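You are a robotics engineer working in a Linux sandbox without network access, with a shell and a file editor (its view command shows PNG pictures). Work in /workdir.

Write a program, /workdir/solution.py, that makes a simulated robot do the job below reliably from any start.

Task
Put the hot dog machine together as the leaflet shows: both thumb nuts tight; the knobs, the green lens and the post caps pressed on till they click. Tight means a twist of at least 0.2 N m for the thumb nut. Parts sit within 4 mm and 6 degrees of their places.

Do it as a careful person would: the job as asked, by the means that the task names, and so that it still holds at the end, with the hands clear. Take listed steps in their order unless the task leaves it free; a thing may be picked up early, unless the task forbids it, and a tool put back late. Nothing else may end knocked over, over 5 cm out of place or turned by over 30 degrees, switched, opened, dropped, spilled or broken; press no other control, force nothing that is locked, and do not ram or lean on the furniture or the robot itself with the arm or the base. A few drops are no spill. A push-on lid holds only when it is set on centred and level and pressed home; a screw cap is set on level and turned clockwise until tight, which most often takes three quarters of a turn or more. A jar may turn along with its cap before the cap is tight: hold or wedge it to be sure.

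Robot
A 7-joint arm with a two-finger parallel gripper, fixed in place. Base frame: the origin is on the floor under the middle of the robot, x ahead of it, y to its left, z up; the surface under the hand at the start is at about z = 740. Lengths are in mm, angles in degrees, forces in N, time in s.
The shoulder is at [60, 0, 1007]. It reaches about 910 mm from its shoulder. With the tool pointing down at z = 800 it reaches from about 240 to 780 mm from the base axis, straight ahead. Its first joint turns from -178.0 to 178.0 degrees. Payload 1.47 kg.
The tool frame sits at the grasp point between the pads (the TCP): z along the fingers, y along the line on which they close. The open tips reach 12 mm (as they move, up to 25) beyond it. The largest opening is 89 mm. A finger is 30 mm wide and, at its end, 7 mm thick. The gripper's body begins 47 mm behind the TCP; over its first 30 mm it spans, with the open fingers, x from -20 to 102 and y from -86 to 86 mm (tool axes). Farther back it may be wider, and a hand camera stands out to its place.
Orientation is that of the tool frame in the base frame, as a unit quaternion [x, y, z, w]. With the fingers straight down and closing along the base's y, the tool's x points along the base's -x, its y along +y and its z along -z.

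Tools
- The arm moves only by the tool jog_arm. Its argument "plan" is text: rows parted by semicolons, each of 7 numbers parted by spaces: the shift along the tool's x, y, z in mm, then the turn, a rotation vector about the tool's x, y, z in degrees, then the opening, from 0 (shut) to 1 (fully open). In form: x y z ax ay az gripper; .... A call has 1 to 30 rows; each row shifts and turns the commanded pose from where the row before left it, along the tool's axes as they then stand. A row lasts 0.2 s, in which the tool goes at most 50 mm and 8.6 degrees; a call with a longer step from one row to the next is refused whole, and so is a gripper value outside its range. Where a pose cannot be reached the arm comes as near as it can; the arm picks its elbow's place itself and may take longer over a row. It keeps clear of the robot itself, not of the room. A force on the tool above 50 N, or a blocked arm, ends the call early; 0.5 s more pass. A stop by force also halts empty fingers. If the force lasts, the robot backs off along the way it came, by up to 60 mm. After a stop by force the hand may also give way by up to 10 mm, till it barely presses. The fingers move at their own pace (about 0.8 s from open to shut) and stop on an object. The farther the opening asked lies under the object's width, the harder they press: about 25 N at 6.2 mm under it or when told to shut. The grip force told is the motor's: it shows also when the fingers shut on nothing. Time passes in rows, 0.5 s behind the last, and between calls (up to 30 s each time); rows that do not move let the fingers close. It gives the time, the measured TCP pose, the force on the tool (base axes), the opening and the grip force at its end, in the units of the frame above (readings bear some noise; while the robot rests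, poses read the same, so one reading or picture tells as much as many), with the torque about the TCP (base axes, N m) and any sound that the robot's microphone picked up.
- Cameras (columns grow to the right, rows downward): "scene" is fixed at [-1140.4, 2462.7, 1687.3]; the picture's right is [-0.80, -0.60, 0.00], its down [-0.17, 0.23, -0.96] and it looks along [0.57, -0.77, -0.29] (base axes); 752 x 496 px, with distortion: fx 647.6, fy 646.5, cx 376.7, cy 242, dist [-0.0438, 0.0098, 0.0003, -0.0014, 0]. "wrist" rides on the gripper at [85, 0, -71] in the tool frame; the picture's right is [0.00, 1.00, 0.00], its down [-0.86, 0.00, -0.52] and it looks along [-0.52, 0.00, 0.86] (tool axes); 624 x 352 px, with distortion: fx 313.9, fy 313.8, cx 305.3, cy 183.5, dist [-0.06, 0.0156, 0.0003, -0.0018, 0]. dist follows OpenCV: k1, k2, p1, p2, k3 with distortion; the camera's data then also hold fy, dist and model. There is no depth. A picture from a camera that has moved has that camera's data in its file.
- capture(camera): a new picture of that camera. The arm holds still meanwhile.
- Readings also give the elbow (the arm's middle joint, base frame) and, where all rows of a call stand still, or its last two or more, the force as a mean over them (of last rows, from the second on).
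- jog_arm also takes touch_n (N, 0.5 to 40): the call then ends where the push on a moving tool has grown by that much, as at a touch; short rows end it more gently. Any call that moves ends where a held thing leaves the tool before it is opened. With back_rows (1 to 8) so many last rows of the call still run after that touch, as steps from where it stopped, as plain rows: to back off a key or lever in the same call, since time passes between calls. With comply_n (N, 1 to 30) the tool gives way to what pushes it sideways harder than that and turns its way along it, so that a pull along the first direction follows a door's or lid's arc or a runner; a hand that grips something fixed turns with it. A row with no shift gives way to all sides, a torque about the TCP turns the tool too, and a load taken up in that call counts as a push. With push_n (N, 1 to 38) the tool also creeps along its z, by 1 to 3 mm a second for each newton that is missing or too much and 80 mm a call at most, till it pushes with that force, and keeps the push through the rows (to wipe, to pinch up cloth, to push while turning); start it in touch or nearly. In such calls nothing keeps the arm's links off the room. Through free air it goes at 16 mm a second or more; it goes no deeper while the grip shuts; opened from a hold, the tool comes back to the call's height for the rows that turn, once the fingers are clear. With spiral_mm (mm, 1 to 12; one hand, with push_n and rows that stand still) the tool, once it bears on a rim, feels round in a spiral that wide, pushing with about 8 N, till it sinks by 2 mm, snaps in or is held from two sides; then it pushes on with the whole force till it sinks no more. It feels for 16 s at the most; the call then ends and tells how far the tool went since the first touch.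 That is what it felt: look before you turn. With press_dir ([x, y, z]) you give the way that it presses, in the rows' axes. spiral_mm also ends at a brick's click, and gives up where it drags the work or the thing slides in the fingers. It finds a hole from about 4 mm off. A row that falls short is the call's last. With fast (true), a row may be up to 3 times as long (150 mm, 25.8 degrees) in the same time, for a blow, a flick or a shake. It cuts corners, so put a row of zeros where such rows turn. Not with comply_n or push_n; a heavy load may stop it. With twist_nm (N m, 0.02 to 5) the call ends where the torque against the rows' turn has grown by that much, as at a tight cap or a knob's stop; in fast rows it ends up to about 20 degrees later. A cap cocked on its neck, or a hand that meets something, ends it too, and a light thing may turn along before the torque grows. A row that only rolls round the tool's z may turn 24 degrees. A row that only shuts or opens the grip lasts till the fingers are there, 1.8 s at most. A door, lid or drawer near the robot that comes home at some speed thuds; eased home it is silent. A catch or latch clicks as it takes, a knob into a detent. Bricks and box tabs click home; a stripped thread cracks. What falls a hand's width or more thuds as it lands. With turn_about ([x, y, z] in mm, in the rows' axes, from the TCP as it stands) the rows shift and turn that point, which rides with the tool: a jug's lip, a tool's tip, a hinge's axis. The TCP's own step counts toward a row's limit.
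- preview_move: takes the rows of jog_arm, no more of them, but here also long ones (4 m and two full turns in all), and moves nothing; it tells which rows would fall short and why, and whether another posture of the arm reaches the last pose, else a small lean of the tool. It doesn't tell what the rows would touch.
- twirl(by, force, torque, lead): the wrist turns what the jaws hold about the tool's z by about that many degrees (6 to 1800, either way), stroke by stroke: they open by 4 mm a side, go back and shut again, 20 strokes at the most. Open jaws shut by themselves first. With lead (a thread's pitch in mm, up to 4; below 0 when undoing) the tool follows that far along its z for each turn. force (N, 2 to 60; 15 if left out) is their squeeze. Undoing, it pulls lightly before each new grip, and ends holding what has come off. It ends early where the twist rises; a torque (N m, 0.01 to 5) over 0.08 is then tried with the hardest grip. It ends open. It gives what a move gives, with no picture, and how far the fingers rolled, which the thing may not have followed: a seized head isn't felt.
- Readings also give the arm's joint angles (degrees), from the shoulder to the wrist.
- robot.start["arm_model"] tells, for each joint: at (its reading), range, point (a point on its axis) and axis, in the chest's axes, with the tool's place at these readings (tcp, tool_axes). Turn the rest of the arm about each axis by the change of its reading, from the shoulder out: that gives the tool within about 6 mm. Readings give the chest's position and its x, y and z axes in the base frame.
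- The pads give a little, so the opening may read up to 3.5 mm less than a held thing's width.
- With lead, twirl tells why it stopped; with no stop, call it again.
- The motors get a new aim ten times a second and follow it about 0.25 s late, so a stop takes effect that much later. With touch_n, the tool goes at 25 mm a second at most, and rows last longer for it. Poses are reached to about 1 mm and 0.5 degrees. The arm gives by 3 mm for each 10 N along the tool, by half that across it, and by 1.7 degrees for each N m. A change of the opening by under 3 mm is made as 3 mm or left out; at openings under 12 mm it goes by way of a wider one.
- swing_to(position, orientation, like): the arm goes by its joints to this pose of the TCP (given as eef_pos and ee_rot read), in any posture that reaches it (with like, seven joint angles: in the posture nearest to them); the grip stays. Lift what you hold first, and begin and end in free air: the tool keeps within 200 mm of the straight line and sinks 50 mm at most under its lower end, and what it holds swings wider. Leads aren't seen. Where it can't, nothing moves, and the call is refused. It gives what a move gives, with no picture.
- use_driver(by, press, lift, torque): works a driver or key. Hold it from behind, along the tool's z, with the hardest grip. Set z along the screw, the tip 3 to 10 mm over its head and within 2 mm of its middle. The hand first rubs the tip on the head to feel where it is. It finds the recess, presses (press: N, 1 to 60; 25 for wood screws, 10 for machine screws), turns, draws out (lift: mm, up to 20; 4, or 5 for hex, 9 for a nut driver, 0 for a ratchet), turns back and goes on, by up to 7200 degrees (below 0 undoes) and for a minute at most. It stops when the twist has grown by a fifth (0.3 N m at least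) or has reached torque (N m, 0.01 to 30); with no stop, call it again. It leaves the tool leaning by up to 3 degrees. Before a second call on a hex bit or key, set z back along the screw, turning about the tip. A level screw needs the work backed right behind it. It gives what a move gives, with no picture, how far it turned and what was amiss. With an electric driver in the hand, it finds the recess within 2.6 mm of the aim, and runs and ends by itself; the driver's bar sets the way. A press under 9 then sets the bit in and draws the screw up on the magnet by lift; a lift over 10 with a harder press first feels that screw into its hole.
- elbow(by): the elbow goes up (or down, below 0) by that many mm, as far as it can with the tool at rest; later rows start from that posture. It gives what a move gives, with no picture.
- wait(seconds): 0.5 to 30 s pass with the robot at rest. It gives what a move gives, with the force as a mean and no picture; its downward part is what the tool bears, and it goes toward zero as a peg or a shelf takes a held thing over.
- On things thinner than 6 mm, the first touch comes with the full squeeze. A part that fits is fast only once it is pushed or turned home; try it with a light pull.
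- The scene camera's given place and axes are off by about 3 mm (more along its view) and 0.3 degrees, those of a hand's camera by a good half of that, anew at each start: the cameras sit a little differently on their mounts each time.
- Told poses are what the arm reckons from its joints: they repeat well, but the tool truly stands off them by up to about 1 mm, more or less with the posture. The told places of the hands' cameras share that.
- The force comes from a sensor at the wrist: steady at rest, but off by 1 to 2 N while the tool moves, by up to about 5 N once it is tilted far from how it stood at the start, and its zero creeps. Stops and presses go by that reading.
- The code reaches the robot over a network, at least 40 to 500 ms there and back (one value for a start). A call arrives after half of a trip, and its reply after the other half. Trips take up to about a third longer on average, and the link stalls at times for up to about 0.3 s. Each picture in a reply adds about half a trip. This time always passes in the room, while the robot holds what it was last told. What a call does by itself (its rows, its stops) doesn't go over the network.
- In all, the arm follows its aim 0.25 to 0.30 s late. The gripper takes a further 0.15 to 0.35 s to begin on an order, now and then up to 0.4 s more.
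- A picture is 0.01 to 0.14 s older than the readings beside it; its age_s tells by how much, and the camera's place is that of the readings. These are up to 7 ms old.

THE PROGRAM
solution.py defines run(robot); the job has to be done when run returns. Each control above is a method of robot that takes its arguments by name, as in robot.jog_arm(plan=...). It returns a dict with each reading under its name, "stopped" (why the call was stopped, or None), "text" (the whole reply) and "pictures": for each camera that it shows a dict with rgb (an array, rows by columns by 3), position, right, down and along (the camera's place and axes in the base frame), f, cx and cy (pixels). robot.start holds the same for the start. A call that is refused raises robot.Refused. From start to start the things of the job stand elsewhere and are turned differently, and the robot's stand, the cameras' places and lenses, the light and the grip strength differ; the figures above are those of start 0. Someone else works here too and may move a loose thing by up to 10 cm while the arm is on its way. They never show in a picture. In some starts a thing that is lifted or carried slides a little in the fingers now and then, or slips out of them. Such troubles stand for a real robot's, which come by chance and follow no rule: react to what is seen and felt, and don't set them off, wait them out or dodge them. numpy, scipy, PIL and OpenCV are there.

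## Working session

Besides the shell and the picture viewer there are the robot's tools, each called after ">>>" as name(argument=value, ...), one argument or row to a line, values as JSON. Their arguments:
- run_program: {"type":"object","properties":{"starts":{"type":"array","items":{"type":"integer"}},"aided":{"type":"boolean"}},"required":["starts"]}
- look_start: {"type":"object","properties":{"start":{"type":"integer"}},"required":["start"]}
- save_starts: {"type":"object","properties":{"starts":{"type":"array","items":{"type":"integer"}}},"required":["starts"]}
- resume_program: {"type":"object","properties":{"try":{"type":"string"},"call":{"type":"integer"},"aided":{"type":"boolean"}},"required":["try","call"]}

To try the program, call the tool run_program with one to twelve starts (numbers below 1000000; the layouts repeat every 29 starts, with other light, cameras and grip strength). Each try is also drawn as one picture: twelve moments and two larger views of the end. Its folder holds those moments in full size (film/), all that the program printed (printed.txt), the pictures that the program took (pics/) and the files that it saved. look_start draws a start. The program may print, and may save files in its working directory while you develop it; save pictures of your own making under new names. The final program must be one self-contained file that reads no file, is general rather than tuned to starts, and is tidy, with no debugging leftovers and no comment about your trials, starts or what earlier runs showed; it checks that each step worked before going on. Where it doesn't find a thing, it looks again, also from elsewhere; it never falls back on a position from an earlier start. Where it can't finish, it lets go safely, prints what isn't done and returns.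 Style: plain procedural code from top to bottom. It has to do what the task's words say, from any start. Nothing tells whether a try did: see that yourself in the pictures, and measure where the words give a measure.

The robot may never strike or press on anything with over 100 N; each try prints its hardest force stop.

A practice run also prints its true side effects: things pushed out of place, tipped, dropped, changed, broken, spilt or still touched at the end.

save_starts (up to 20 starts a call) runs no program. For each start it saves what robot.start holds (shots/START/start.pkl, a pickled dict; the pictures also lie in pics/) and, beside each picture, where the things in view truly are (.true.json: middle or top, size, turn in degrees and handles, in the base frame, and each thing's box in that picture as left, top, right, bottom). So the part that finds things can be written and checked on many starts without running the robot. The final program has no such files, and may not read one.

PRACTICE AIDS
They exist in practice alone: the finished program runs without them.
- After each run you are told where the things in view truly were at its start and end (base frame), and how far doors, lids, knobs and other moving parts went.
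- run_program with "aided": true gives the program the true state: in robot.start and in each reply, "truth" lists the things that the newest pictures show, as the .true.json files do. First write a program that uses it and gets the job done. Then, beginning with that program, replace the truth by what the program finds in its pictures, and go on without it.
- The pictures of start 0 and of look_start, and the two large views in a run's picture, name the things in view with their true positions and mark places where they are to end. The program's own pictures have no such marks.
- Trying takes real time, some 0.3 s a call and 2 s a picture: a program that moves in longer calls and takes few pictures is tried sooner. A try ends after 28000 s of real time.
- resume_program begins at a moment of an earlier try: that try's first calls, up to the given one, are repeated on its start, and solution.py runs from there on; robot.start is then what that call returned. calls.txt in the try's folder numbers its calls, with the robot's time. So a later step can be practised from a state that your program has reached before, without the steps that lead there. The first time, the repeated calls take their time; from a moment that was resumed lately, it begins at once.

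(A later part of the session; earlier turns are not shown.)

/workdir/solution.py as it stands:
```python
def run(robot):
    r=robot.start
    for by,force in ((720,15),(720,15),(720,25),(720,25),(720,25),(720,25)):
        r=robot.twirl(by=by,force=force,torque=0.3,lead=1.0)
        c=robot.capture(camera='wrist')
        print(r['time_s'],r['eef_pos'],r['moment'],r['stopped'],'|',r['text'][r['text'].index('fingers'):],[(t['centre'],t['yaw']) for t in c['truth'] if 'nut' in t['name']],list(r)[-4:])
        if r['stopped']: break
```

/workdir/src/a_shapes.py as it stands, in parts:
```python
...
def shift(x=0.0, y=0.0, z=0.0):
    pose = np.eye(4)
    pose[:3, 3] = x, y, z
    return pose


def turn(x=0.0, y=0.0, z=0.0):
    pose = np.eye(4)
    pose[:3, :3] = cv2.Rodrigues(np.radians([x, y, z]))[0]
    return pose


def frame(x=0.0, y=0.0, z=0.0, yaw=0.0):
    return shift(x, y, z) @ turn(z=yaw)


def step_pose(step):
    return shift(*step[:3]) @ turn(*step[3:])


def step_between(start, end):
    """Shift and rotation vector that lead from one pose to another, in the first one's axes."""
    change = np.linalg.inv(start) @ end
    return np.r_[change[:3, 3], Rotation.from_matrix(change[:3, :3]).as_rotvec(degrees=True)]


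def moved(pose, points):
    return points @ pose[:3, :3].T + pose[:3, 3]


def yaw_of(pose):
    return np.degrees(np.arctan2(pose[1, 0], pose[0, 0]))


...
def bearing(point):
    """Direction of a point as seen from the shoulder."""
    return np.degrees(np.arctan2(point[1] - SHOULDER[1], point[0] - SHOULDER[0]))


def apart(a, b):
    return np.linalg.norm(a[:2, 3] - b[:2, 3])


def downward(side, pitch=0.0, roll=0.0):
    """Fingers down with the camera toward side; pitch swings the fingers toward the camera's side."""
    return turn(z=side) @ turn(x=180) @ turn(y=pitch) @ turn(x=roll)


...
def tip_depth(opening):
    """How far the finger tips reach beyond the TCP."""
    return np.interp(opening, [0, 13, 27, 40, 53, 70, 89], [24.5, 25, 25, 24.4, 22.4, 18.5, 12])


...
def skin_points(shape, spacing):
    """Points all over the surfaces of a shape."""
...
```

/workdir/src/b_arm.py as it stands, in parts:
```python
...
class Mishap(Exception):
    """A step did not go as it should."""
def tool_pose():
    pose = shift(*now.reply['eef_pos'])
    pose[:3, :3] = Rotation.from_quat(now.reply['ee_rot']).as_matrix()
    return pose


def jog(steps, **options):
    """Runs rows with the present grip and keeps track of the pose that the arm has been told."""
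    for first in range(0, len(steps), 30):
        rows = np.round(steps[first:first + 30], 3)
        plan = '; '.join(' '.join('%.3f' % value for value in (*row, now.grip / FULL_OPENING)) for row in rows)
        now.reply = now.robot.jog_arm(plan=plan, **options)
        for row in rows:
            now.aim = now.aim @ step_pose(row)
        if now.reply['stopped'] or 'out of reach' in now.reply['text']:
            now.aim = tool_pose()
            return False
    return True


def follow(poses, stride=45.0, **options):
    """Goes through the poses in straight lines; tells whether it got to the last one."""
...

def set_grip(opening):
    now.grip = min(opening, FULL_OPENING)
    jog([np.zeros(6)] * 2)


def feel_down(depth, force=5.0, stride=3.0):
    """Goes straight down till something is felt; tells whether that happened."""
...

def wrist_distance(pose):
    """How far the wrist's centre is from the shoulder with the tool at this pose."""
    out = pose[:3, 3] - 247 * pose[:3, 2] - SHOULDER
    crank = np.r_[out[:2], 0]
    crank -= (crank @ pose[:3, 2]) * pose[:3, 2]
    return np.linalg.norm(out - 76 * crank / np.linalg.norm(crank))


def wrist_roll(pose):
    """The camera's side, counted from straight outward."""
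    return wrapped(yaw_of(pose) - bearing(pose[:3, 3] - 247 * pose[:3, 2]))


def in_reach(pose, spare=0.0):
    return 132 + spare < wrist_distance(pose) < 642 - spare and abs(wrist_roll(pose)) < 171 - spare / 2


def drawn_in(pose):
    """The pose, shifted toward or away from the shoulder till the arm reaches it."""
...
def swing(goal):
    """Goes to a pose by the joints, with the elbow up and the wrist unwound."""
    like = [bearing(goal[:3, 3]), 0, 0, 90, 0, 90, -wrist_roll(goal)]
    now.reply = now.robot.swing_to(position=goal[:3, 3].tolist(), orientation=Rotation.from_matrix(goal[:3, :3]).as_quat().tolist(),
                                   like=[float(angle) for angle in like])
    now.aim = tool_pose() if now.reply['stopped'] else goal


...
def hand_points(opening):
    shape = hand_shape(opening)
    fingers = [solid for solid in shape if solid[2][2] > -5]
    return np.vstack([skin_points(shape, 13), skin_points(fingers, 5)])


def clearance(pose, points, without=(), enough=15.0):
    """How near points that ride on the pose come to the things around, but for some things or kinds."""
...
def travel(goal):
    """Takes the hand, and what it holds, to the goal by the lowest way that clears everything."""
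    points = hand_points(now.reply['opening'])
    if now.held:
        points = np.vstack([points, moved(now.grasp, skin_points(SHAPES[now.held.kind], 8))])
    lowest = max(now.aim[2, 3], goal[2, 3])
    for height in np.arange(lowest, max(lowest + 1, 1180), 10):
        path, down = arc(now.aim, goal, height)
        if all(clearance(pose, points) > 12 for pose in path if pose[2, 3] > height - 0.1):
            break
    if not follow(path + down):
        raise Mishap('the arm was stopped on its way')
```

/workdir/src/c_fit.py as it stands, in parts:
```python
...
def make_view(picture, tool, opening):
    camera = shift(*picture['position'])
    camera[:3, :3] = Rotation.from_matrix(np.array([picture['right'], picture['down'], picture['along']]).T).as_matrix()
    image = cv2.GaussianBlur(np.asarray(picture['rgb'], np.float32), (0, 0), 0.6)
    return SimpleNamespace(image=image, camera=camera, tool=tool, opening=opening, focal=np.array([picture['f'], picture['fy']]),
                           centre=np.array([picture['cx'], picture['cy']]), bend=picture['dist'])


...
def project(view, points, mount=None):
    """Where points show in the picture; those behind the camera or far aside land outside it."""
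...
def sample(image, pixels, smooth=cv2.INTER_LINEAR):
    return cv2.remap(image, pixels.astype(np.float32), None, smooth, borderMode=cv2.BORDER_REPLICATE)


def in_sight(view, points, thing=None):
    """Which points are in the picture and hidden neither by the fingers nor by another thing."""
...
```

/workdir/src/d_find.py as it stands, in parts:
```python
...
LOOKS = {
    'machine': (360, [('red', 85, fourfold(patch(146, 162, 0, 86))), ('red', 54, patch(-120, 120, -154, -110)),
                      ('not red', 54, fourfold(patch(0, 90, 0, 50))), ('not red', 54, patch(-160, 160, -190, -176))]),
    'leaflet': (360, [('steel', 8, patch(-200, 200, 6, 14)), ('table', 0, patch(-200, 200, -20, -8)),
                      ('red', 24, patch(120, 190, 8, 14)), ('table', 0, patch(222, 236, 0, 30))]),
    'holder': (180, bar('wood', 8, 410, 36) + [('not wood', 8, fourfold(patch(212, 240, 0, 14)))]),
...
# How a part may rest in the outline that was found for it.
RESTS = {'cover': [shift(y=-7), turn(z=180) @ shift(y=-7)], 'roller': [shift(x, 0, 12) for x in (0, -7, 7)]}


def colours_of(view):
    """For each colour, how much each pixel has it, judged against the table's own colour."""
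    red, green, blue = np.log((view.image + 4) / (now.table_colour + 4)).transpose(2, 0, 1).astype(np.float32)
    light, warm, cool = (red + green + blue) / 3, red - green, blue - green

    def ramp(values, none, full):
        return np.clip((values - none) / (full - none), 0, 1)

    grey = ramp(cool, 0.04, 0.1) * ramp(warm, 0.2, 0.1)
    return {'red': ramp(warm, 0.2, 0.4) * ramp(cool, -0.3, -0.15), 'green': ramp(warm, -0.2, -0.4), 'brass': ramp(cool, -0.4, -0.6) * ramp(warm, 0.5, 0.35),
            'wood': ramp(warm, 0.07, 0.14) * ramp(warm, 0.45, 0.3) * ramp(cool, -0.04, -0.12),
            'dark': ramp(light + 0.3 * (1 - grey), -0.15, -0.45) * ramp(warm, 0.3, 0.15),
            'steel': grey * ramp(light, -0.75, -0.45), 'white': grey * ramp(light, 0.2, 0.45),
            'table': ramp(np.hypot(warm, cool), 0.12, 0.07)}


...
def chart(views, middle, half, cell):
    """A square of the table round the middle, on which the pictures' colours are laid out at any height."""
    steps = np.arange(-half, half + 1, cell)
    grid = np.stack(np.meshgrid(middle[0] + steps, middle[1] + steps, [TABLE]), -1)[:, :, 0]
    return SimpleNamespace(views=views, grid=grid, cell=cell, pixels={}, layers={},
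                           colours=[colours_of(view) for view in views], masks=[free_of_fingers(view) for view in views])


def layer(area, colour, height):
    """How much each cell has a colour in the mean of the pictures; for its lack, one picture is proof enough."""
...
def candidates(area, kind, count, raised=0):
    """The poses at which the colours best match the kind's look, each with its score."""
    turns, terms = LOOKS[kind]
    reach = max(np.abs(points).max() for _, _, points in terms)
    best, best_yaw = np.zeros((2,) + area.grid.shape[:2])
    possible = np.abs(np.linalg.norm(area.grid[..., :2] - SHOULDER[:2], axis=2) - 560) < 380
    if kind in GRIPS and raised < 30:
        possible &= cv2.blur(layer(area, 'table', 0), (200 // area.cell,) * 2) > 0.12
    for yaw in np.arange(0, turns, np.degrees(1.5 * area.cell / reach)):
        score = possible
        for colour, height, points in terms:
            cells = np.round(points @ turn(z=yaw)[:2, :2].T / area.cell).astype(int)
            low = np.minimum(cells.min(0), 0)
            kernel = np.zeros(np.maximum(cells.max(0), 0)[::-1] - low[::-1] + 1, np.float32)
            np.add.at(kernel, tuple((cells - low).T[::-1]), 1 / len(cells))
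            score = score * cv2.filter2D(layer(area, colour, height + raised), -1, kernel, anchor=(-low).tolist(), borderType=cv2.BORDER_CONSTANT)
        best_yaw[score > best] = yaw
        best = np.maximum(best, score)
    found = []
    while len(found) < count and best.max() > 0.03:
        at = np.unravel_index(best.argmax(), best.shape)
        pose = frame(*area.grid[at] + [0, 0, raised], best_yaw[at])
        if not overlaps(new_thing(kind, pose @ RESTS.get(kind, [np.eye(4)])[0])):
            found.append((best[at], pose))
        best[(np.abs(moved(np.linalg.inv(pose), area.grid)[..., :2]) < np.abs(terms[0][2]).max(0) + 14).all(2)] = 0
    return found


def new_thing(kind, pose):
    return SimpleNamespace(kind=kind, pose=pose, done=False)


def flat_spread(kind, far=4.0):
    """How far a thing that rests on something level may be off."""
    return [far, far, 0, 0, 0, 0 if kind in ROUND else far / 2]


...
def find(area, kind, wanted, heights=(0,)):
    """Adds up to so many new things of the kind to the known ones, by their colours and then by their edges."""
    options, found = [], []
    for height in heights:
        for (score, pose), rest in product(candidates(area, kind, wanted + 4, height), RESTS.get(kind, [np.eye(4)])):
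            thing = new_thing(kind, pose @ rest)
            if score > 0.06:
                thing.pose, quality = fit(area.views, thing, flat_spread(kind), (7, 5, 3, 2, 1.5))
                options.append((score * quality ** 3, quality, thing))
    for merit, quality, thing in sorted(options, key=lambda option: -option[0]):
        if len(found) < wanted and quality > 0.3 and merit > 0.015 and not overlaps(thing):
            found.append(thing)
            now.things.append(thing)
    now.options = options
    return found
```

View /workdir/tmp/a.png

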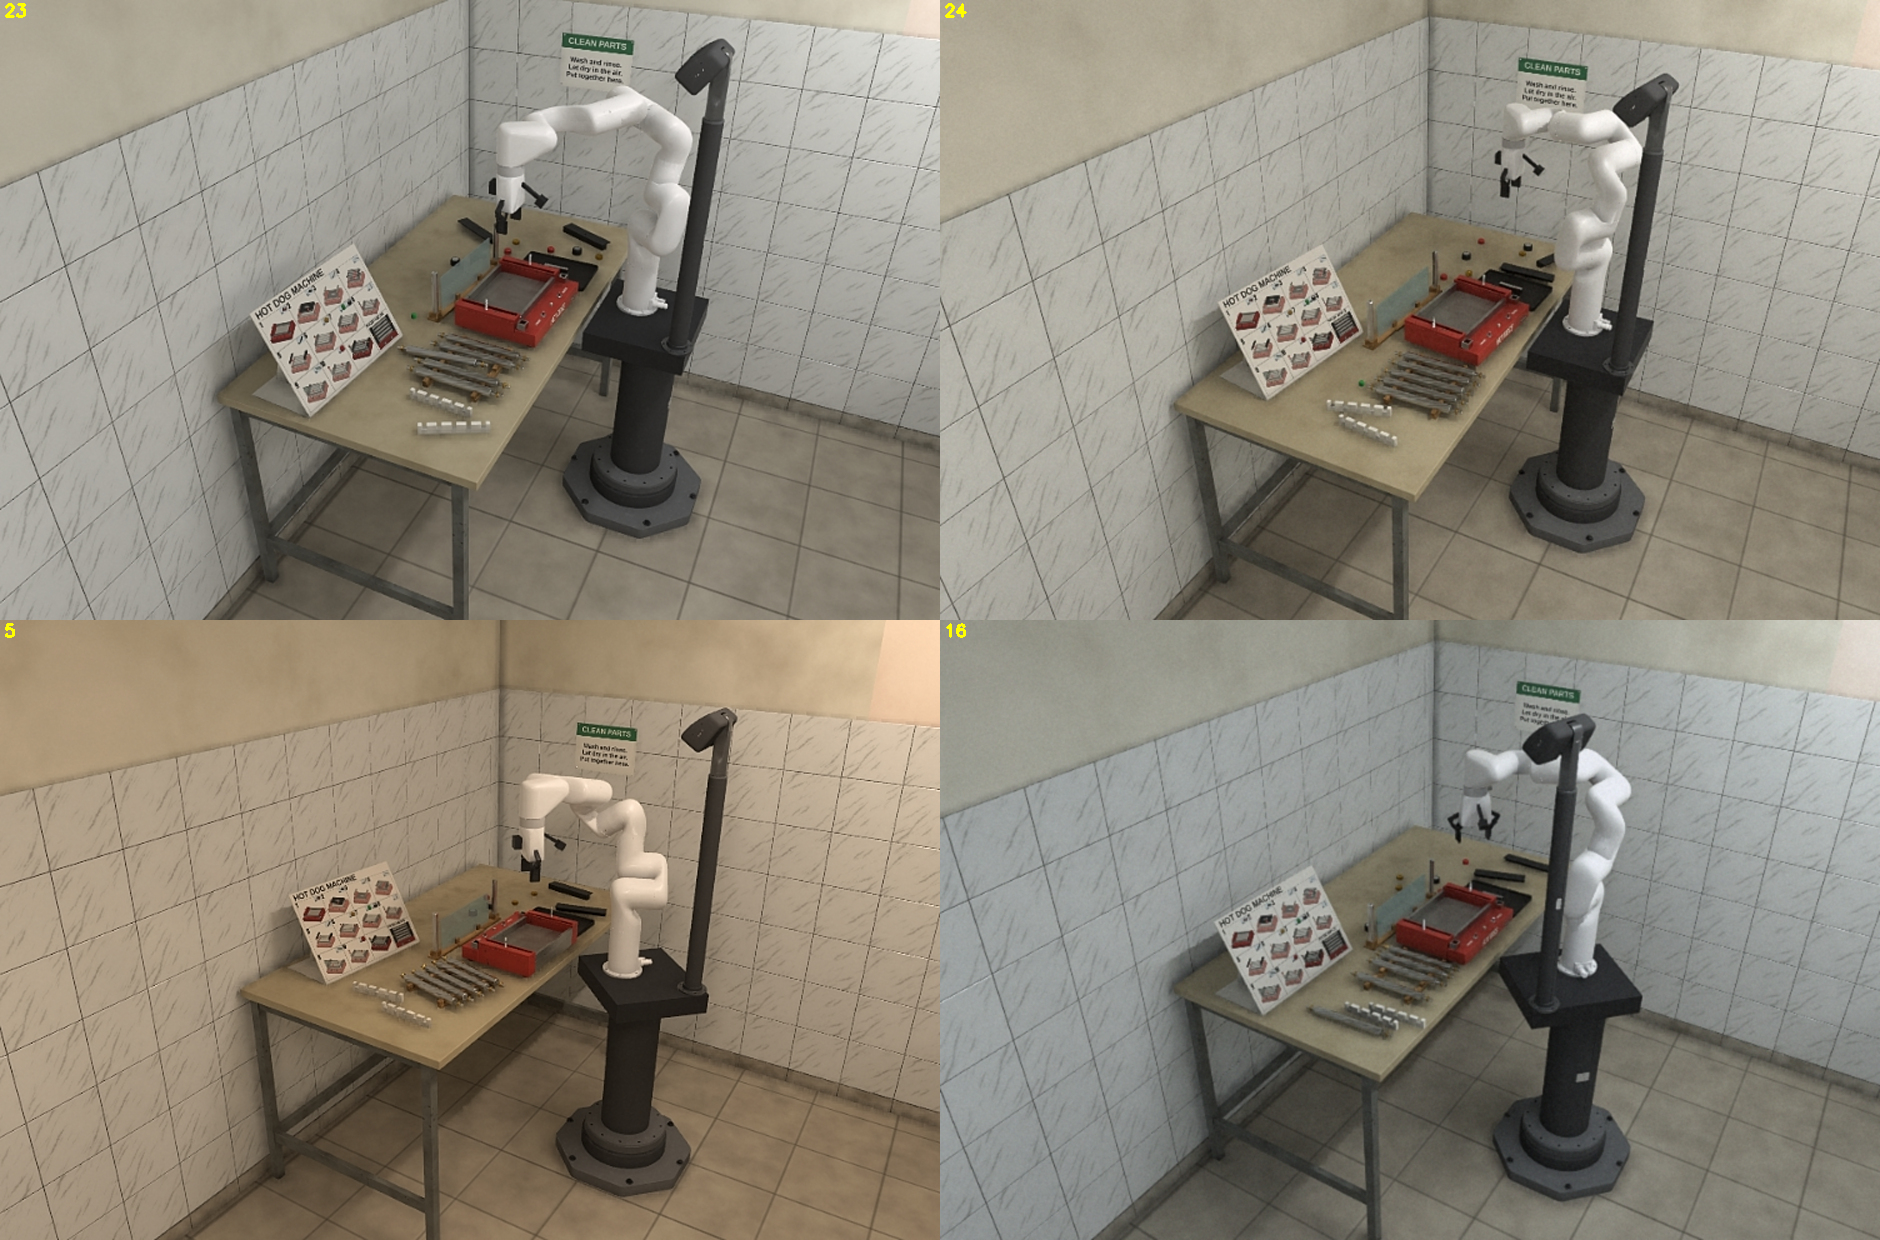

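```bash
cd /workdir && python3 - <<'EOF'
s=open('/workdir/src/d_find.py').read()
s=s.replace("'table': ramp(np.hypot(warm, cool), 0.12, 0.07)","'table': ramp(np.hypot(warm, cool), 0.13, 0.08)")
s=s.replace("cv2.blur(layer(area, 'table', 0), (200 // area.cell,) * 2) > 0.12","cv2.blur(layer(area, 'table', 0), (200 // area.cell,) * 2) > 0.08")
s=s.replace("thing.pose, quality = fit(area.views, thing, flat_spread(kind), (7, 5, 3, 2, 1.5))",
"spread = [4, 4, 5, 0, 3, 2] if kind == 'roller' else flat_spread(kind)\n                thing.pose, quality = fit(area.views, thing, spread, (7, 5, 3, 2, 1.5))")
s=s.replace("    now.options = options\n","")
open('/workdir/src/d_find.py','w').write(s)
s=open('/workdir/src/b_arm.py').read()
s=s.replace("""        for row in rows:
            now.aim = now.aim @ step_pose(row)
""","""        now.clicked |= bool(now.reply.get('heard'))
        for row in rows:
            now.aim = now.aim @ step_pose(row)
""")
s=s.replace("""def wrist_distance(pose):""",'''def push_down(force, **options):
    """Presses straight down with a force; the hand stays where that leaves it."""
    axes = now.aim[:3, :3].copy()
    jog([np.zeros(6)] * 8, push_n=force, press_dir=(-axes[2]).tolist(), **options)
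    now.aim = tool_pose()
    now.aim[:3, :3] = axes


def wrist_distance(pose):''')
s=s.replace("""    if not follow(path + down):
        raise Mishap('the arm was stopped on its way')
""",'''    move(path + down)


def go_to(goal):
    """Takes the empty hand to the goal and sets the arm's posture there."""
    travel(goal)
    swing(goal)
''')
s=s.replace("""def set_grip(opening):""",'''def move(poses, stride=45.0):
    if not follow(poses, stride):
        raise Mishap('the arm was stopped on its way')


def set_grip(opening):''')
open('/workdir/src/b_arm.py','w').write(s)
EOF
cat > src/e_plan.py <<'EOF'
# ---------------------------------------------------------------- grips

# A grip: the part's width between the fingers, the spot of the finger tips in the part's frame, and the camera's side.
GRIPS = {
    'tray': [(12, (0, 0, 9), 0)],
    'strip': [(12, (x, 0, 13), 0) for x in (24, -24)],
    'roller': [(24, (0, 0, -6), 0)],
    'cover': [(42, (0, 7, 12), side) for side in (0, 180)],
    'nut': [(26, (0, 0, 4), 0)],
    'lens': [(16, (0, 0, 4), 0)],
    'knob': [(34, (0, 0, 4), 0)],
    'post': [(18, (0, 0, 122), side) for side in (0, 180)],
    'pane': [(4, (0, 0, 84), 0)],
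    'cap': [(26, (0, 0, 4), 0)],
}
# More grips, which only serve to bring a part nearer.
FAR_GRIPS = {
    'strip': [(12, (x, 0, 11), 0) for x in (56, -56)] + [(24.4, (x, 0, 18), 90) for x in (18, -18, 54, -54)],
    'cover': [(42, (x, 7, 8), side) for x in (55, -55) for side in (0, 180)],
}


def same_turns(kind):
    """The turns that leave a part as it was."""
    angles = range(0, 360, 15) if kind in ROUND else (0,) if kind in ('cover', 'post') else (0, 180)
    return [turn(z=angle) @ turn(x=roll) for angle in angles for roll in ((0, -10, 10, -20, 20) if kind == 'roller' else (0,))]


def hand_on(width, spot, side, pitch):
    """The tool's pose in the frame of a part that it grips."""
    lift = 9 * abs(np.sin(np.radians(pitch)))
    return shift(*spot) @ shift(z=lift) @ downward(side, pitch) @ shift(z=-tip_depth(width))


def lean_of(pose):
    return np.degrees(np.arccos(np.clip(-pose[2, 2], -1, 1)))


def best_pose(poses, part, width, gaps, load=np.zeros((0, 3))):
    """Of the poses, the handiest for the hand opened round the part: its cost, the pose and the opening."""
    poses, options = [pose for pose in poses if in_reach(pose, 4)], []
    for gap in gaps if poses else ():
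        points = np.vstack([hand_points(width + 2 * gap), load])
        for pose in poses:
            room = clearance(pose, points, [part])
            if room > 0.5:
                options.append((12 / (1 + room) + 10 / (gap + 0.5) + (wrist_roll(pose) / 130) ** 2 + lean_of(pose) / 4, pose, width + 2 * gap))
    return min(options, key=lambda option: option[0], default=None)


def plan_grip(part, targets, grips, pitches, whole=False):
    """The handiest grip that suits both the part where it lies and one of the targets; whole counts the part's own room there."""
    plans = []
    for pitch, (width, spot, side) in product(pitches, grips):
        if any(plan.cost < 26 + abs(pitch) / 2 for plan in plans):
            break
        hand = hand_on(width, spot, side, pitch)
        load = moved(np.linalg.inv(hand), skin_points(SHAPES[part.kind], 8)) if whole else np.zeros((0, 3))
        pick = best_pose([part.pose @ same @ hand for same in same_turns(part.kind)], part, width, (8, 5, 3.5, 2.2))
        put = pick and best_pose([target @ hand for target in targets], part, width, (0,), load)
        if put:
            plans.append(SimpleNamespace(cost=pick[0] + put[0], part=part, width=width, opening=pick[2], hand=hand,
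                                         pick=np.linalg.inv(part.pose) @ pick[1], place=put[1] @ np.linalg.inv(hand)))
    return min(plans, key=lambda plan: plan.cost, default=None)


def plan_fitting(part, place):
    pitches = (0,) if part.kind == 'nut' else (0, 8, -8, 15, -15, 22, -22)
    return plan_grip(part, [place @ same for same in same_turns(part.kind)], GRIPS[part.kind], pitches)


def plan_setting_down(part):
    """A plan that takes the part to the patch of table that the tray has left free."""
    rest = RESTS.get(part.kind, [np.eye(4)])[0]
    targets = [now.free_patch @ frame(x, 0, 0, angle) @ rest for x in (0, -50, 50) for angle in range(0, 360, 30)]
    return plan_grip(part, targets, GRIPS[part.kind] + FAR_GRIPS.get(part.kind, []), (0, 10, -10, 18, -18, 25, -25, 32, -32, 38, -38), whole=True)


def places():
    """Where the parts belong in the machine's frame, in the order of the leaflet."""
    return ([('tray', frame(z=50))]
            + [('strip', frame(s * 135.3, 0, 75, 90)) for s in (-1, 1)]
            + [('roller', frame(0, y, 95)) for y in range(-72, 73, 36)]
            + [('cover', frame(s * 150.6, 0, 85, s * 90)) for s in (-1, 1)]
            + [('nut', frame(s * 150.6, 0, 108)) for s in (-1, 1)]
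            + [('lens', frame(0, -138, 54))]
            + [('knob', frame(s * 60, -138, 57)) for s in (-1, 1)]
            + [('post', frame(s * 148, -113, 55, 90 + s * 90)) for s in (-1, 1)]
            + [('pane', frame(0, -113, 75))]
            + [('cap', frame(s * 148, -113, 194)) for s in (-1, 1)])


EOF
cat > src/f_survey.py <<'EOF'
# ---------------------------------------------------------------- looking round

def camera_pose(spot, side, pitch):
    return shift(*spot) @ downward(side, pitch) @ shift(*-CAMERA)


def look_from(pose):
    go_to(pose)
    return take_view()


def look_round(angles, radius, pitch):
    """Pictures from high above, on an arc round the shoulder."""
    travel(drawn_in(shift(z=max(1130 - now.aim[2, 3], 0)) @ now.aim))
    set_grip(FULL_OPENING)
    views = []
    for angle in angles:
        swing(camera_pose(moved(frame(*SHOULDER[:2], 1230, angle), np.array([radius, 0, 0])), angle, pitch))
        views.append(take_view())
    return views


def look_over_table():
    return look_round(now.ahead + np.array([42, 0, -42]), 470, 16) + look_round(now.ahead + np.arange(-65, 66, 26), 620, 28)


def table_chart(views):
    return chart(views, moved(frame(*SHOULDER, now.ahead), np.array([400, 0, 0])), 900, 4)


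def look_over_machine():
    """Pictures of the machine from several sides and heights."""
    machine, views = now.machine.pose, []
    for side, pitch, out in ((90, 14, 50), (0, 8, 100), (-90, 14, 50)):
        spot = moved(frame(*machine[:2, 3], 1100, now.ahead + side), np.array([out, 0, 0]))
        views.append(look_from(drawn_in(camera_pose(spot, now.ahead + side, pitch))))
    along = yaw_of(machine)
    for x, y, side, pitch in ((-150, -60, along + 180, 0), (-150, -20, now.ahead, 14), (150, -20, now.ahead, 14), (190, -60, along, 14)):
        pose = camera_pose(moved(machine, np.array([x, y, 250.0])), side, pitch)
        if in_reach(pose, 4) and clearance(pose, hand_points(FULL_OPENING)) > 10:
            views.append(look_from(pose))
    return views


def find_machine():
    views = []
    for angles in ((-30, 30), (75, -75), (-120, 120)):
        views += look_round(angles, 450, 16)
        now.table_colour = np.median([view.image[:100] for view in views], (0, 1, 2))
        for score, pose in candidates(chart(views, SHOULDER, 750, 6), 'machine', 1):
            if score > 0.2:
                now.machine = new_thing('machine', pose)
                now.things.append(now.machine)
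                now.machine.pose, _ = fit(views, now.machine, flat_spread('machine', 8), (9, 7, 5, 3, 2))
                now.ahead = bearing(pose[:3, 3]) + (yaw_of(now.machine.pose) - bearing(pose[:3, 3])) % 180 - 90
                return
    raise Mishap('the machine was not found')


def find_guard(area):
    """The posts and the pane stand in their holder."""
    for holder in find(area, 'holder', 1):
        for kind, pose in (('post', frame(-187, 0, 8)), ('post', frame(187, 0, 8, 180)), ('pane', frame(z=8))):
            thing = new_thing(kind, holder.pose @ pose)
            thing.pose, quality = fit(area.views, thing, STANDING_SPREAD[kind])
            if quality > 0.15:
                now.things.append(thing)


def find_parts(area, kind):
    missing = sum(other == kind for other, _ in places()) - sum(thing.kind == kind for thing in now.things)
    for part in find(area, kind, missing, (0, 12) if kind == 'roller' else (0,)) if missing > 0 and kind in LOOKS else ():
        if kind == 'roller' and abs(part.pose[2, 0]) < 0.025:
            part.pose = frame(*part.pose[:2, 3], TABLE + (24 if part.pose[2, 3] > TABLE + 18 else 12), yaw_of(part.pose))
            part.pose, _ = fit(area.views, part, flat_spread(kind))


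def survey():
    """Finds the machine, the camera's true place on its mount, and all that stands on the table."""
    find_machine()
    views = look_over_table()
    now.machine.pose, _ = fit(views, now.machine, flat_spread('machine'), mount_spread=MOUNT_SPREAD)
    spots = moved(frame(*now.machine.pose[:3, 3], now.ahead), np.array(list(product(range(-60, 380, 20), range(-500, 500, 20), [0]))))
    shown = [(view, spots[in_sight(view, spots)]) for view in views]
    now.table_colour = np.median(np.vstack([sample(view.image, project(view, seen)[None])[0] for view, seen in shown if len(seen)]), 0)
    area = table_chart(views)
    for kind, least in (('leaflet', 0.25), ('rack', 0.03)):
        now.things += [new_thing(kind, pose) for score, pose in candidates(area, kind, 1) if score > least]
    find_guard(area)
    for kind in GRIPS:
        find_parts(area, kind)
    now.machine.pose, quality = fit(views + look_over_machine(), now.machine, flat_spread('machine'), (5, 4, 3, 2, 1.5, 1.5),
                                    mount_spread=MOUNT_SPREAD)
    if quality < 0.5:
        raise Mishap('the machine was not seen clearly')


def look_for(kind, spot):
    """Looks for a missing part: first round the spot where it was last known, then all over the table."""
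    if spot is not None:
        set_grip(FULL_OPENING)
        side = bearing(spot)
        views = [look_from(drawn_in(camera_pose(moved(frame(*spot[:2], 1160, side), np.array([20, y, 0])), side, 24))) for y in (-90, 90)]
        find_parts(chart(views, spot, 360, 3), kind)
    if not loose(kind):
        find_parts(table_chart(look_over_table()), kind)


def loose(kind):
    return [thing for thing in now.things if thing.kind == kind and not thing.done]


EOF
python3 - <<'EOF'
s=open('/workdir/src/d_find.py').read()
s=s.replace("""def colours_of(view):""","""def colours_of(view):""")
s=s.replace("""for x in (0, -7, 7)]}
""","""for x in (0, -7, 7)]}
STANDING_SPREAD = {'post': [3, 3, 0, 1, 1, 0], 'pane': [3, 3, 0, 3, 0, 1]}
MOUNT_SPREAD = [2, 2, 3, 0.2, 0.2, 0.2]
""")
open('/workdir/src/d_find.py','w').write(s.rstrip('\n')+'\n\n\n')
EOF
cat > src/g_steps.py <<'EOF'
# ---------------------------------------------------------------- handling a part

# For each kind: from how high above its grip it is looked at, how high above its seat it first meets the
# machine, and how high it stands once it has found its way in.
HOVER = {'roller': 150, 'tray': 120, 'strip': 80, 'cover': 90, 'pane': 110}
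ENTRY = {'tray': 26, 'strip': 10, 'roller': 12, 'cover': 36, 'nut': 13, 'lens': 9, 'knob': 12, 'post': 22, 'pane': 130, 'cap': 11}
ENTERED = {'cover': 2.5, 'nut': 6}


def look_above(pose, kind):
    """A picture with the open hand above a grip pose."""
    opening = FULL_OPENING if kind in HOVER else max(now.reply['opening'], 40)
    hover, points = drawn_in(shift(z=HOVER.get(kind, 60)) @ pose), hand_points(opening)
    while clearance(hover, points) < 8:
        hover = drawn_in(shift(z=10) @ hover)
    go_to(hover)
    set_grip(opening)
    return take_view()


def refit(view, part, far):
    """Sets a loose part's pose by a new picture; raises if it is no longer there."""
    spread = STANDING_SPREAD.get(part.kind, flat_spread(part.kind, 3))
    pose, quality = fit([view], part, spread, (7, 5, 3, 2, 1.5))
    if quality < 0.25 or apart(pose, part.pose) > far:
        raise Mishap('the %s is not where it was' % part.kind)
    return pose


def pick_up(plan):
    part = now.target = plan.part
    part.pose = refit(look_above(part.pose @ plan.pick, part.kind), part, 12)
    goal = part.pose @ plan.pick
    if part.kind in STANDING_SPREAD:
        tip = shift(z=tip_depth(plan.width))
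        upright = frame(yaw=yaw_of(part.pose)) @ plan.pick
        goal = shift(*(goal @ tip)[:3, 3] - (upright @ tip)[:3, 3]) @ upright
    set_grip(plan.opening)
    move([shift(z=34) @ goal])
    if feel_down(34, 6, 5):
        raise Mishap('the fingers met something beside the %s' % part.kind)
    refit(take_view(), part, 5)
    set_grip(0)
    if abs(now.reply['opening'] - plan.width) > 3.6:
        set_grip(plan.opening)
        raise Mishap('the fingers missed the %s' % part.kind)
    now.grasp = step_pose(step_between(tool_pose(), goal) * [1, 0, 1, 0, 1, 0]) @ np.linalg.inv(plan.hand)
    now.held, now.width, now.gripped_view = part, plan.width, take_view()
    move([shift(z=35) @ now.aim], 15)


def holding(pose):
    """The tool's pose that puts the held part at a pose."""
    return pose @ np.linalg.inv(now.grasp)


def height_above(place):
    return (tool_pose() @ now.grasp)[2, 3] - place[2, 3]


def check_hold():
    if abs(now.reply['opening'] - now.width) > 3.6:
        raise Mishap('the %s slipped out of the fingers' % now.held.kind)


def follow_slide():
    """Sees whether the held part has slid in the fingers since it was gripped, and allows for that."""
    check_hold()
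    poses = []
    for view in (now.gripped_view, take_view()):
        pose, _ = fit([view], now.held, [2, 1, 2, 0, 2, 0], (7, 5, 3, 2, 1.5), start=view.tool @ now.grasp)
        poses.append(np.linalg.inv(view.tool) @ pose)
    slide = step_between(*poses)
    if now.held.kind not in ('roller', 'pane') and np.abs(slide).max() > 1.2:
        now.grasp = now.grasp @ step_pose(slide * [1, 0, 1, 0, 1, 0])


def let_go(pose):
    """Opens the fingers as far as there is room, leaving the part at a pose, and draws them off."""
    part = now.held
    gaps = [gap for gap in (4, 3) if clearance(now.aim, hand_points(now.width + 2 * gap)) > 1]
    set_grip(now.width + 2 * max(gaps, default=1.8))
    part.pose, now.held = pose, None
    move([shift(z=36) @ now.aim], 12)


def set_down(pose):
    travel(holding(shift(z=14) @ pose))
    check_hold()
    feel_down(20, 3, 3)
    let_go(pose)


def lower_into(place, kind):
    """Lowers the held part by touch, and feels round for the way in if it stops short."""
    move([holding(shift(z=ENTRY[kind] + 4) @ place)])
    feel_down(ENTRY[kind] + 10, 5, 2)
    check_hold()
    if height_above(place) > ENTERED.get(kind, 0) + 1.5:
        push_down(30 if kind in ('lens', 'knob', 'cap') else 10, spiral_mm=3)
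        check_hold()
    if height_above(place) > ENTERED.get(kind, 0) + 3:
        raise Mishap('the %s did not go in' % kind)


def screw_tight(place):
    """Spins the held nut down its stud till the twist has risen."""
    start, turned = tool_pose(), 0
    for _ in range(7):
        now.reply = now.robot.twirl(by=720, force=20, torque=0.35, lead=1.0)
        now.aim, now.grip = tool_pose(), now.reply['opening']
        turned += float(str(now.reply['fingers rolled']).split()[0])
        if 'torque' in (now.reply['stopped'] or ''):
            return
        move([shift(*start[:3, 3] - [0, 0, min(turned / 360, ENTERED['nut'])]) @ downward(yaw_of(now.aim))])
    raise Mishap('the nut did not get tight')


def post_top(post, tool):
    """Where the top of a post in the machine is, as seen with the hand turned like the tool pose."""
    top = moved(post.pose, np.array([0, 0, 150]))
    view = look_above(shift(*top - tool[:3, 3]) @ tool, 'post')
    post.pose, _ = fit([view], post, [0.3, 0.3, 0, 2, 2, 0], (7, 5, 3, 2, 1.5), near=top)
    return moved(post.pose, np.array([0, 0, 150]))


def guard_posts():
    return [thing for thing in now.things if thing.kind == 'post' and thing.done]


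def lower_pane(place, tops):
    """Lets the pane into the posts' grooves, one corner after the other, each found by short trials."""
    tops = sorted(tops, key=lambda top: -top @ place[:3, 0])
    middle = frame(*np.mean(tops, 0), np.degrees(np.arctan2(*(tops[0] - tops[1])[1::-1])))

    def pane_at(x, sideways, heights):
        slopes = np.degrees([heights[1] - heights[0], sideways[0] - sideways[1]]) / 296
        return holding(middle @ shift(x, np.mean(sideways), np.mean(heights)) @ turn(0, *slopes))

    move([pane_at(0, (4.5, 4.5), (14, 14))])
    if not feel_down(24, 6, 2):
        raise Mishap('the pane did not meet the posts')
    now.grasp = now.grasp @ step_pose(step_between(tool_pose() @ now.grasp, middle) * [0, 0, 1, 0, 1, 0])
    sideways, heights = [0, 0], [4, 9]
    move([pane_at(0, (4.5, 4.5), heights)])
    for end, x in ((0, -3), (1, 3)):
        heights[end] = 3
        for sideways[end] in (0, 0.8, -0.8, 1.6, -1.6, 2.4, -2.4, 0.4, -0.4, 1.2, -1.2, 3.2, -3.2):
            move([pane_at(x, sideways, heights)], 5)
            at_rest = np.array(now.reply['moment'])
            for heights[end] in (0, -1.5, -3, -4.5, -6):
                move([pane_at(x, sideways, heights)])
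                if abs((now.reply['moment'] - at_rest) @ middle[:3, 1]) > 0.08:
                    heights[end] = 3
                    move([pane_at(x, sideways, heights)])
                    break
            else:
                break
        else:
            raise Mishap('the pane did not find the groove')
    move([pane_at(0, sideways, heights)], 3)
    feel_down(ENTRY['pane'], 6, 4)
    check_hold()
    if height_above(place) > 3:
        raise Mishap('the pane stuck in the grooves')


def is_seated(part, place):
    pose, quality = fit([look_above(now.aim @ shift(z=36), part.kind)], part, [1, 1, 4, 2, 2, 1], start=place)
    return quality


def fit_part(plan):
    kind, place = plan.part.kind, plan.place
    if kind == 'pane':
        tops = [post_top(post, place @ plan.hand) for post in guard_posts()]
    if kind == 'cap':
        post = min(guard_posts(), key=lambda post: apart(post.pose, place))
        place = shift(*(post_top(post, place @ plan.hand) - place[:3, 3]) * [1, 1, 0]) @ place
    pick_up(plan)
    travel(holding(shift(z=ENTRY[kind] + 14) @ place))
    follow_slide()
    now.clicked = False
    if kind == 'pane':
        lower_pane(place, tops)
    else:
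        lower_into(place, kind)
    if kind == 'nut':
        screw_tight(place)
    let_go(place)
    plan.part.done = True
    is_seated(plan.part, place)


def recover():
    """Leaves the hand empty and in free air; a part that is not in it is forgotten. Tells where to look for it."""
    part, spot = now.target, now.aim[:3, 3]
    if now.held and now.grip == 0:
        set_grip(0)
    if now.held and abs(now.reply['opening'] - now.width) < 3.6:
        move([shift(z=ENTRY[part.kind] + 14) @ now.aim], 10)
        part.pose = tool_pose() @ now.grasp
        set_down(now.picked_from)
        return None
    now.held = None
    now.things = [thing for thing in now.things if thing is not part]
    follow([shift(z=40) @ now.aim], 15)
    return spot


def do_step(kind, place):
    """Puts one part of the kind in its place, trying again after mishaps; tells whether that worked."""
    spot = None
    for _ in range(7):
        if not loose(kind):
            look_for(kind, spot)
        plans = [plan for plan in (plan_fitting(part, now.machine.pose @ place) for part in loose(kind)) if plan]
        nearer = [] if plans or now.free_patch is None else [plan for plan in map(plan_setting_down, loose(kind)) if plan]
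        if not plans + nearer:
            return False
        plan = min(plans + nearer, key=lambda plan: plan.cost)
        now.picked_from = plan.part.pose @ plan.pick @ np.linalg.inv(plan.hand)
        try:
            if plans:
                fit_part(plan)
                if kind == 'tray':
                    now.free_patch = now.picked_from
                return True
            pick_up(plan)
            set_down(plan.place)
        except Mishap as mishap:
            print('Trying again:', mishap)
            spot = recover()
    return False


def run(robot):
    now.robot, now.reply, now.grip, now.clicked = robot, robot.start, FULL_OPENING, False
    now.aim, now.mount, now.held, now.target, now.free_patch = tool_pose(), np.eye(4), None, None, None
    now.things = [new_thing('stand', frame(*SHOULDER[:2], TABLE))]
    survey()
    for kind, place in places():
        if not do_step(kind, place):
            print('Not done:', kind)
            break
    travel(drawn_in(shift(z=1100 - now.aim[2, 3]) @ now.aim))
EOF
cat > zlog.py <<'EOF'


# ===== dev instrumentation =====
import pickle,sys,time,traceback
np.set_printoptions(precision=1,suppress=True,linewidth=220)
LOG=[];LINES=[];NCALL=[0]
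def note(*a): LINES.append('%3d %4.0f '%(NCALL[0],now.reply['time_s'])+' '.join(str(x) for x in a))
def _who(n=2): return sys._getframe(n).f_code.co_name
class _Rob:
    def __init__(s,r): s.r=r;s.start=r.start;s.Refused=r.Refused
    def __getattr__(s,k):
        f=getattr(s.r,k)
        def g(**kw):
            r=f(**kw);NCALL[0]+=1
            if k!='capture':
                ex={a:b for a,b in r.items() if a in('heard','fingers rolled','strokes','the tool went since the first touch')}
                if r['stopped'] or ex or 'out of reach' in r['text'] or 'push_n' in kw: note('   .',k,{a:b for a,b in kw.items() if a in('touch_n','push_n','spiral_mm','by')},(r['stopped'] or '')[:90],'REACH' if 'out of reach' in r['text'] else '',ex,'F',r['contact_force'],'M',r['moment'],'open',r['opening'])
            return r
        return g
def take_view():
    r=now.robot.capture(camera='wrist');v=make_view(r['pictures']['wrist'],tool_pose(),now.reply['opening'])
    tag='%s/%s %s'%(_who(),_who(3),now.target.kind if now.target else '')
    pic=dict(r['pictures']['wrist']);pic['rgb']=cv2.imencode('.jpg',np.asarray(pic['rgb'])[...,::-1],[1,97,cv2.IMWRITE_JPEG_SAMPLING_FACTOR,cv2.IMWRITE_JPEG_SAMPLING_FACTOR_444])[1]
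    LOG.append(dict(tag=tag,call=NCALL[0],pic=pic,tool=v.tool,opening=v.opening,mount=now.mount,truth=r.get('truth'),colour=getattr(now,'table_colour',None),
        things=[(t.kind,v.tool@now.grasp if t is now.held else t.pose,t is now.held,t.done) for t in now.things]));v.n=len(LOG)-1
    return v
_fit=fit
def fit(views,thing,spread,*a,**k):
    p0=k.get('start',thing.pose);p,q=_fit(views,thing,spread,*a,**k)
    if _who()!='find': note('  fit',_who(),thing.kind,'v%d'%views[-1].n,step_between(p0,p),'q%.2f'%q)
    return p,q
_find=find
def find(area,kind,wanted,*a,**k):
    F=_find(area,kind,wanted,*a,**k);note(' find',kind,'%d/%d'%(len(F),wanted),[(t.pose[:3,3].round().astype(int).tolist(),round(yaw_of(t.pose))) for t in F])
    if len(F)<wanted: print('find',kind,len(F),'of',wanted)
    return F
_pick=pick_up
def pick_up(plan):
    note('==',plan.part.kind,'at',plan.part.pose[:3,3].round(),'cost %.1f open %.0f'%(plan.cost,plan.opening),'roll %.0f %.0f'%(wrist_roll(plan.part.pose@plan.pick),wrist_roll(plan.place@plan.hand)),'lean %.0f %.0f'%(lean_of(plan.part.pose@plan.pick),lean_of(plan.place@plan.hand)),_who());now.dev_place=plan.place
    _pick(plan);note('  held',now.reply['opening'])
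def _after(name):
    f=globals()[name]
    def g(*a,**k):
        r=f(*a,**k)
        if now.held and _who()!='pick_up': note('  ',name,r,step_between(now.dev_place,tool_pose()@now.grasp))
        return r
    globals()[name]=g
for _n in('feel_down','push_down','screw_tight'): _after(_n)
_Mis=Mishap.__init__
def _mi(s,*a): _Mis(s,*a);note('!! MISHAP',*a,'tool',tool_pose()[:3,3].round(),'open',now.reply['opening'])
Mishap.__init__=_mi
_run=run
def run(robot):
    now.reply=robot.start;t0=time.process_time()
    try: _run(_Rob(robot))
    except Exception: print(traceback.format_exc()[-900:])
    finally:
        print('done',sum(t.done for t in now.things),'calls',NCALL[0],'pics',len(LOG),'cpu %.0f'%(time.process_time()-t0))
        pickle.dump(LOG,open('log.pkl','wb'));open('notes.txt','w').write('\n'.join(LINES)+'\n')
EOF
cat > build.sh <<'EOF'
#!/bin/bash
cd /workdir; if [ "$1" = final ]; then cat src/[a-y]_*.py > solution.py; else cat src/[a-y]_*.py zlog.py $1 > solution.py; fi; python3 -m py_compile solution.py && wc -l solution.py
EOF
chmod +x build.sh; ./build.sh; grep -o "fingers rolled[^,]*" -r runs/012_start1/printed.txt | head -3; cat runs/012_start1/calls.txt | head -8; grep -n "heard" runs/012_start1/printed.txt | cut -c1-220 | head
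```

```text
1141 solution.py
1 0.9 s jog_arm
2 4.7 s swing_to
3 4.9 s capture
4 6.4 s swing_to
5 6.6 s capture
6 9.0 s swing_to
7 9.2 s capture
8 12.0 s swing_to
156:    push t666 F [0.2, -0.1, -0.9] open 32.8 stop stopped in row 8: it sank and bears again, or is h {'the tool went since the first touch': [-0.9, 0.0, -1.9], 'heard': 'snap'}
```

```bash
cd /workdir && ls src && wc -l src/* solution.py && cat tw.py && cut -c1-400 runs/013_start1/printed.txt | head -12
```

```text
a_shapes.py
b_arm.py
c_fit.py
d_find.py
e_plan.py
f_survey.py
g_steps.py
   217 src/a_shapes.py
   159 src/b_arm.py
   106 src/c_fit.py
   150 src/d_find.py
    92 src/e_plan.py
   112 src/f_survey.py
   246 src/g_steps.py
  1141 solution.py
  2223 total
def run(robot):
    r=robot.start
    for by,force in ((720,15),(720,15),(720,25),(720,25),(720,25),(720,25)):
        r=robot.twirl(by=by,force=force,torque=0.3,lead=1.0)
        c=robot.capture(camera='wrist')
        print(r['time_s'],r['eef_pos'],r['moment'],r['stopped'],'|',r['text'][r['text'].index('fingers'):],[(t['centre'],t['yaw']) for t in c['truth'] if 'nut' in t['name']],list(r)[-4:])
        if r['stopped']: break
511.4 [388.0, -199.5, 878.5] [-0.08, 0.02, 0.01] None | fingers rolled: 720.0
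strokes: 6 [([388.0, -199.0, 859.0], 170.0)] ['fingers rolled', 'strokes', 'truth', 'pictures']
562.9 [387.7, -199.5, 875.3] [-0.03, -0.04, 0.0] None | fingers rolled: 720.0
strokes: 6 [([388.0, -199.0, 857.0], 169.0)] ['fingers rolled', 'strokes', 'truth', 'pictures']
617.6 [387.3, -199.3, 873.6] [-0.01, -0.07, 0.01] None | fingers rolled: 720.0
strokes: 6 [([388.0, -199.0, 855.0], 170.0)] ['fingers rolled', 'strokes', 'truth', 'pictures']
631.7 [387.6, -199.1, 873.4] [-0.03, -0.04, 0.01] the twist at the wrist rose to the torque asked for | fingers rolled: 1.0
strokes: 2
stopped: the twist at the wrist rose to the torque asked for [([388.0, -199.0, 855.0], 151.0)] ['fingers rolled', 'strokes', 'truth', 'pictures']
```

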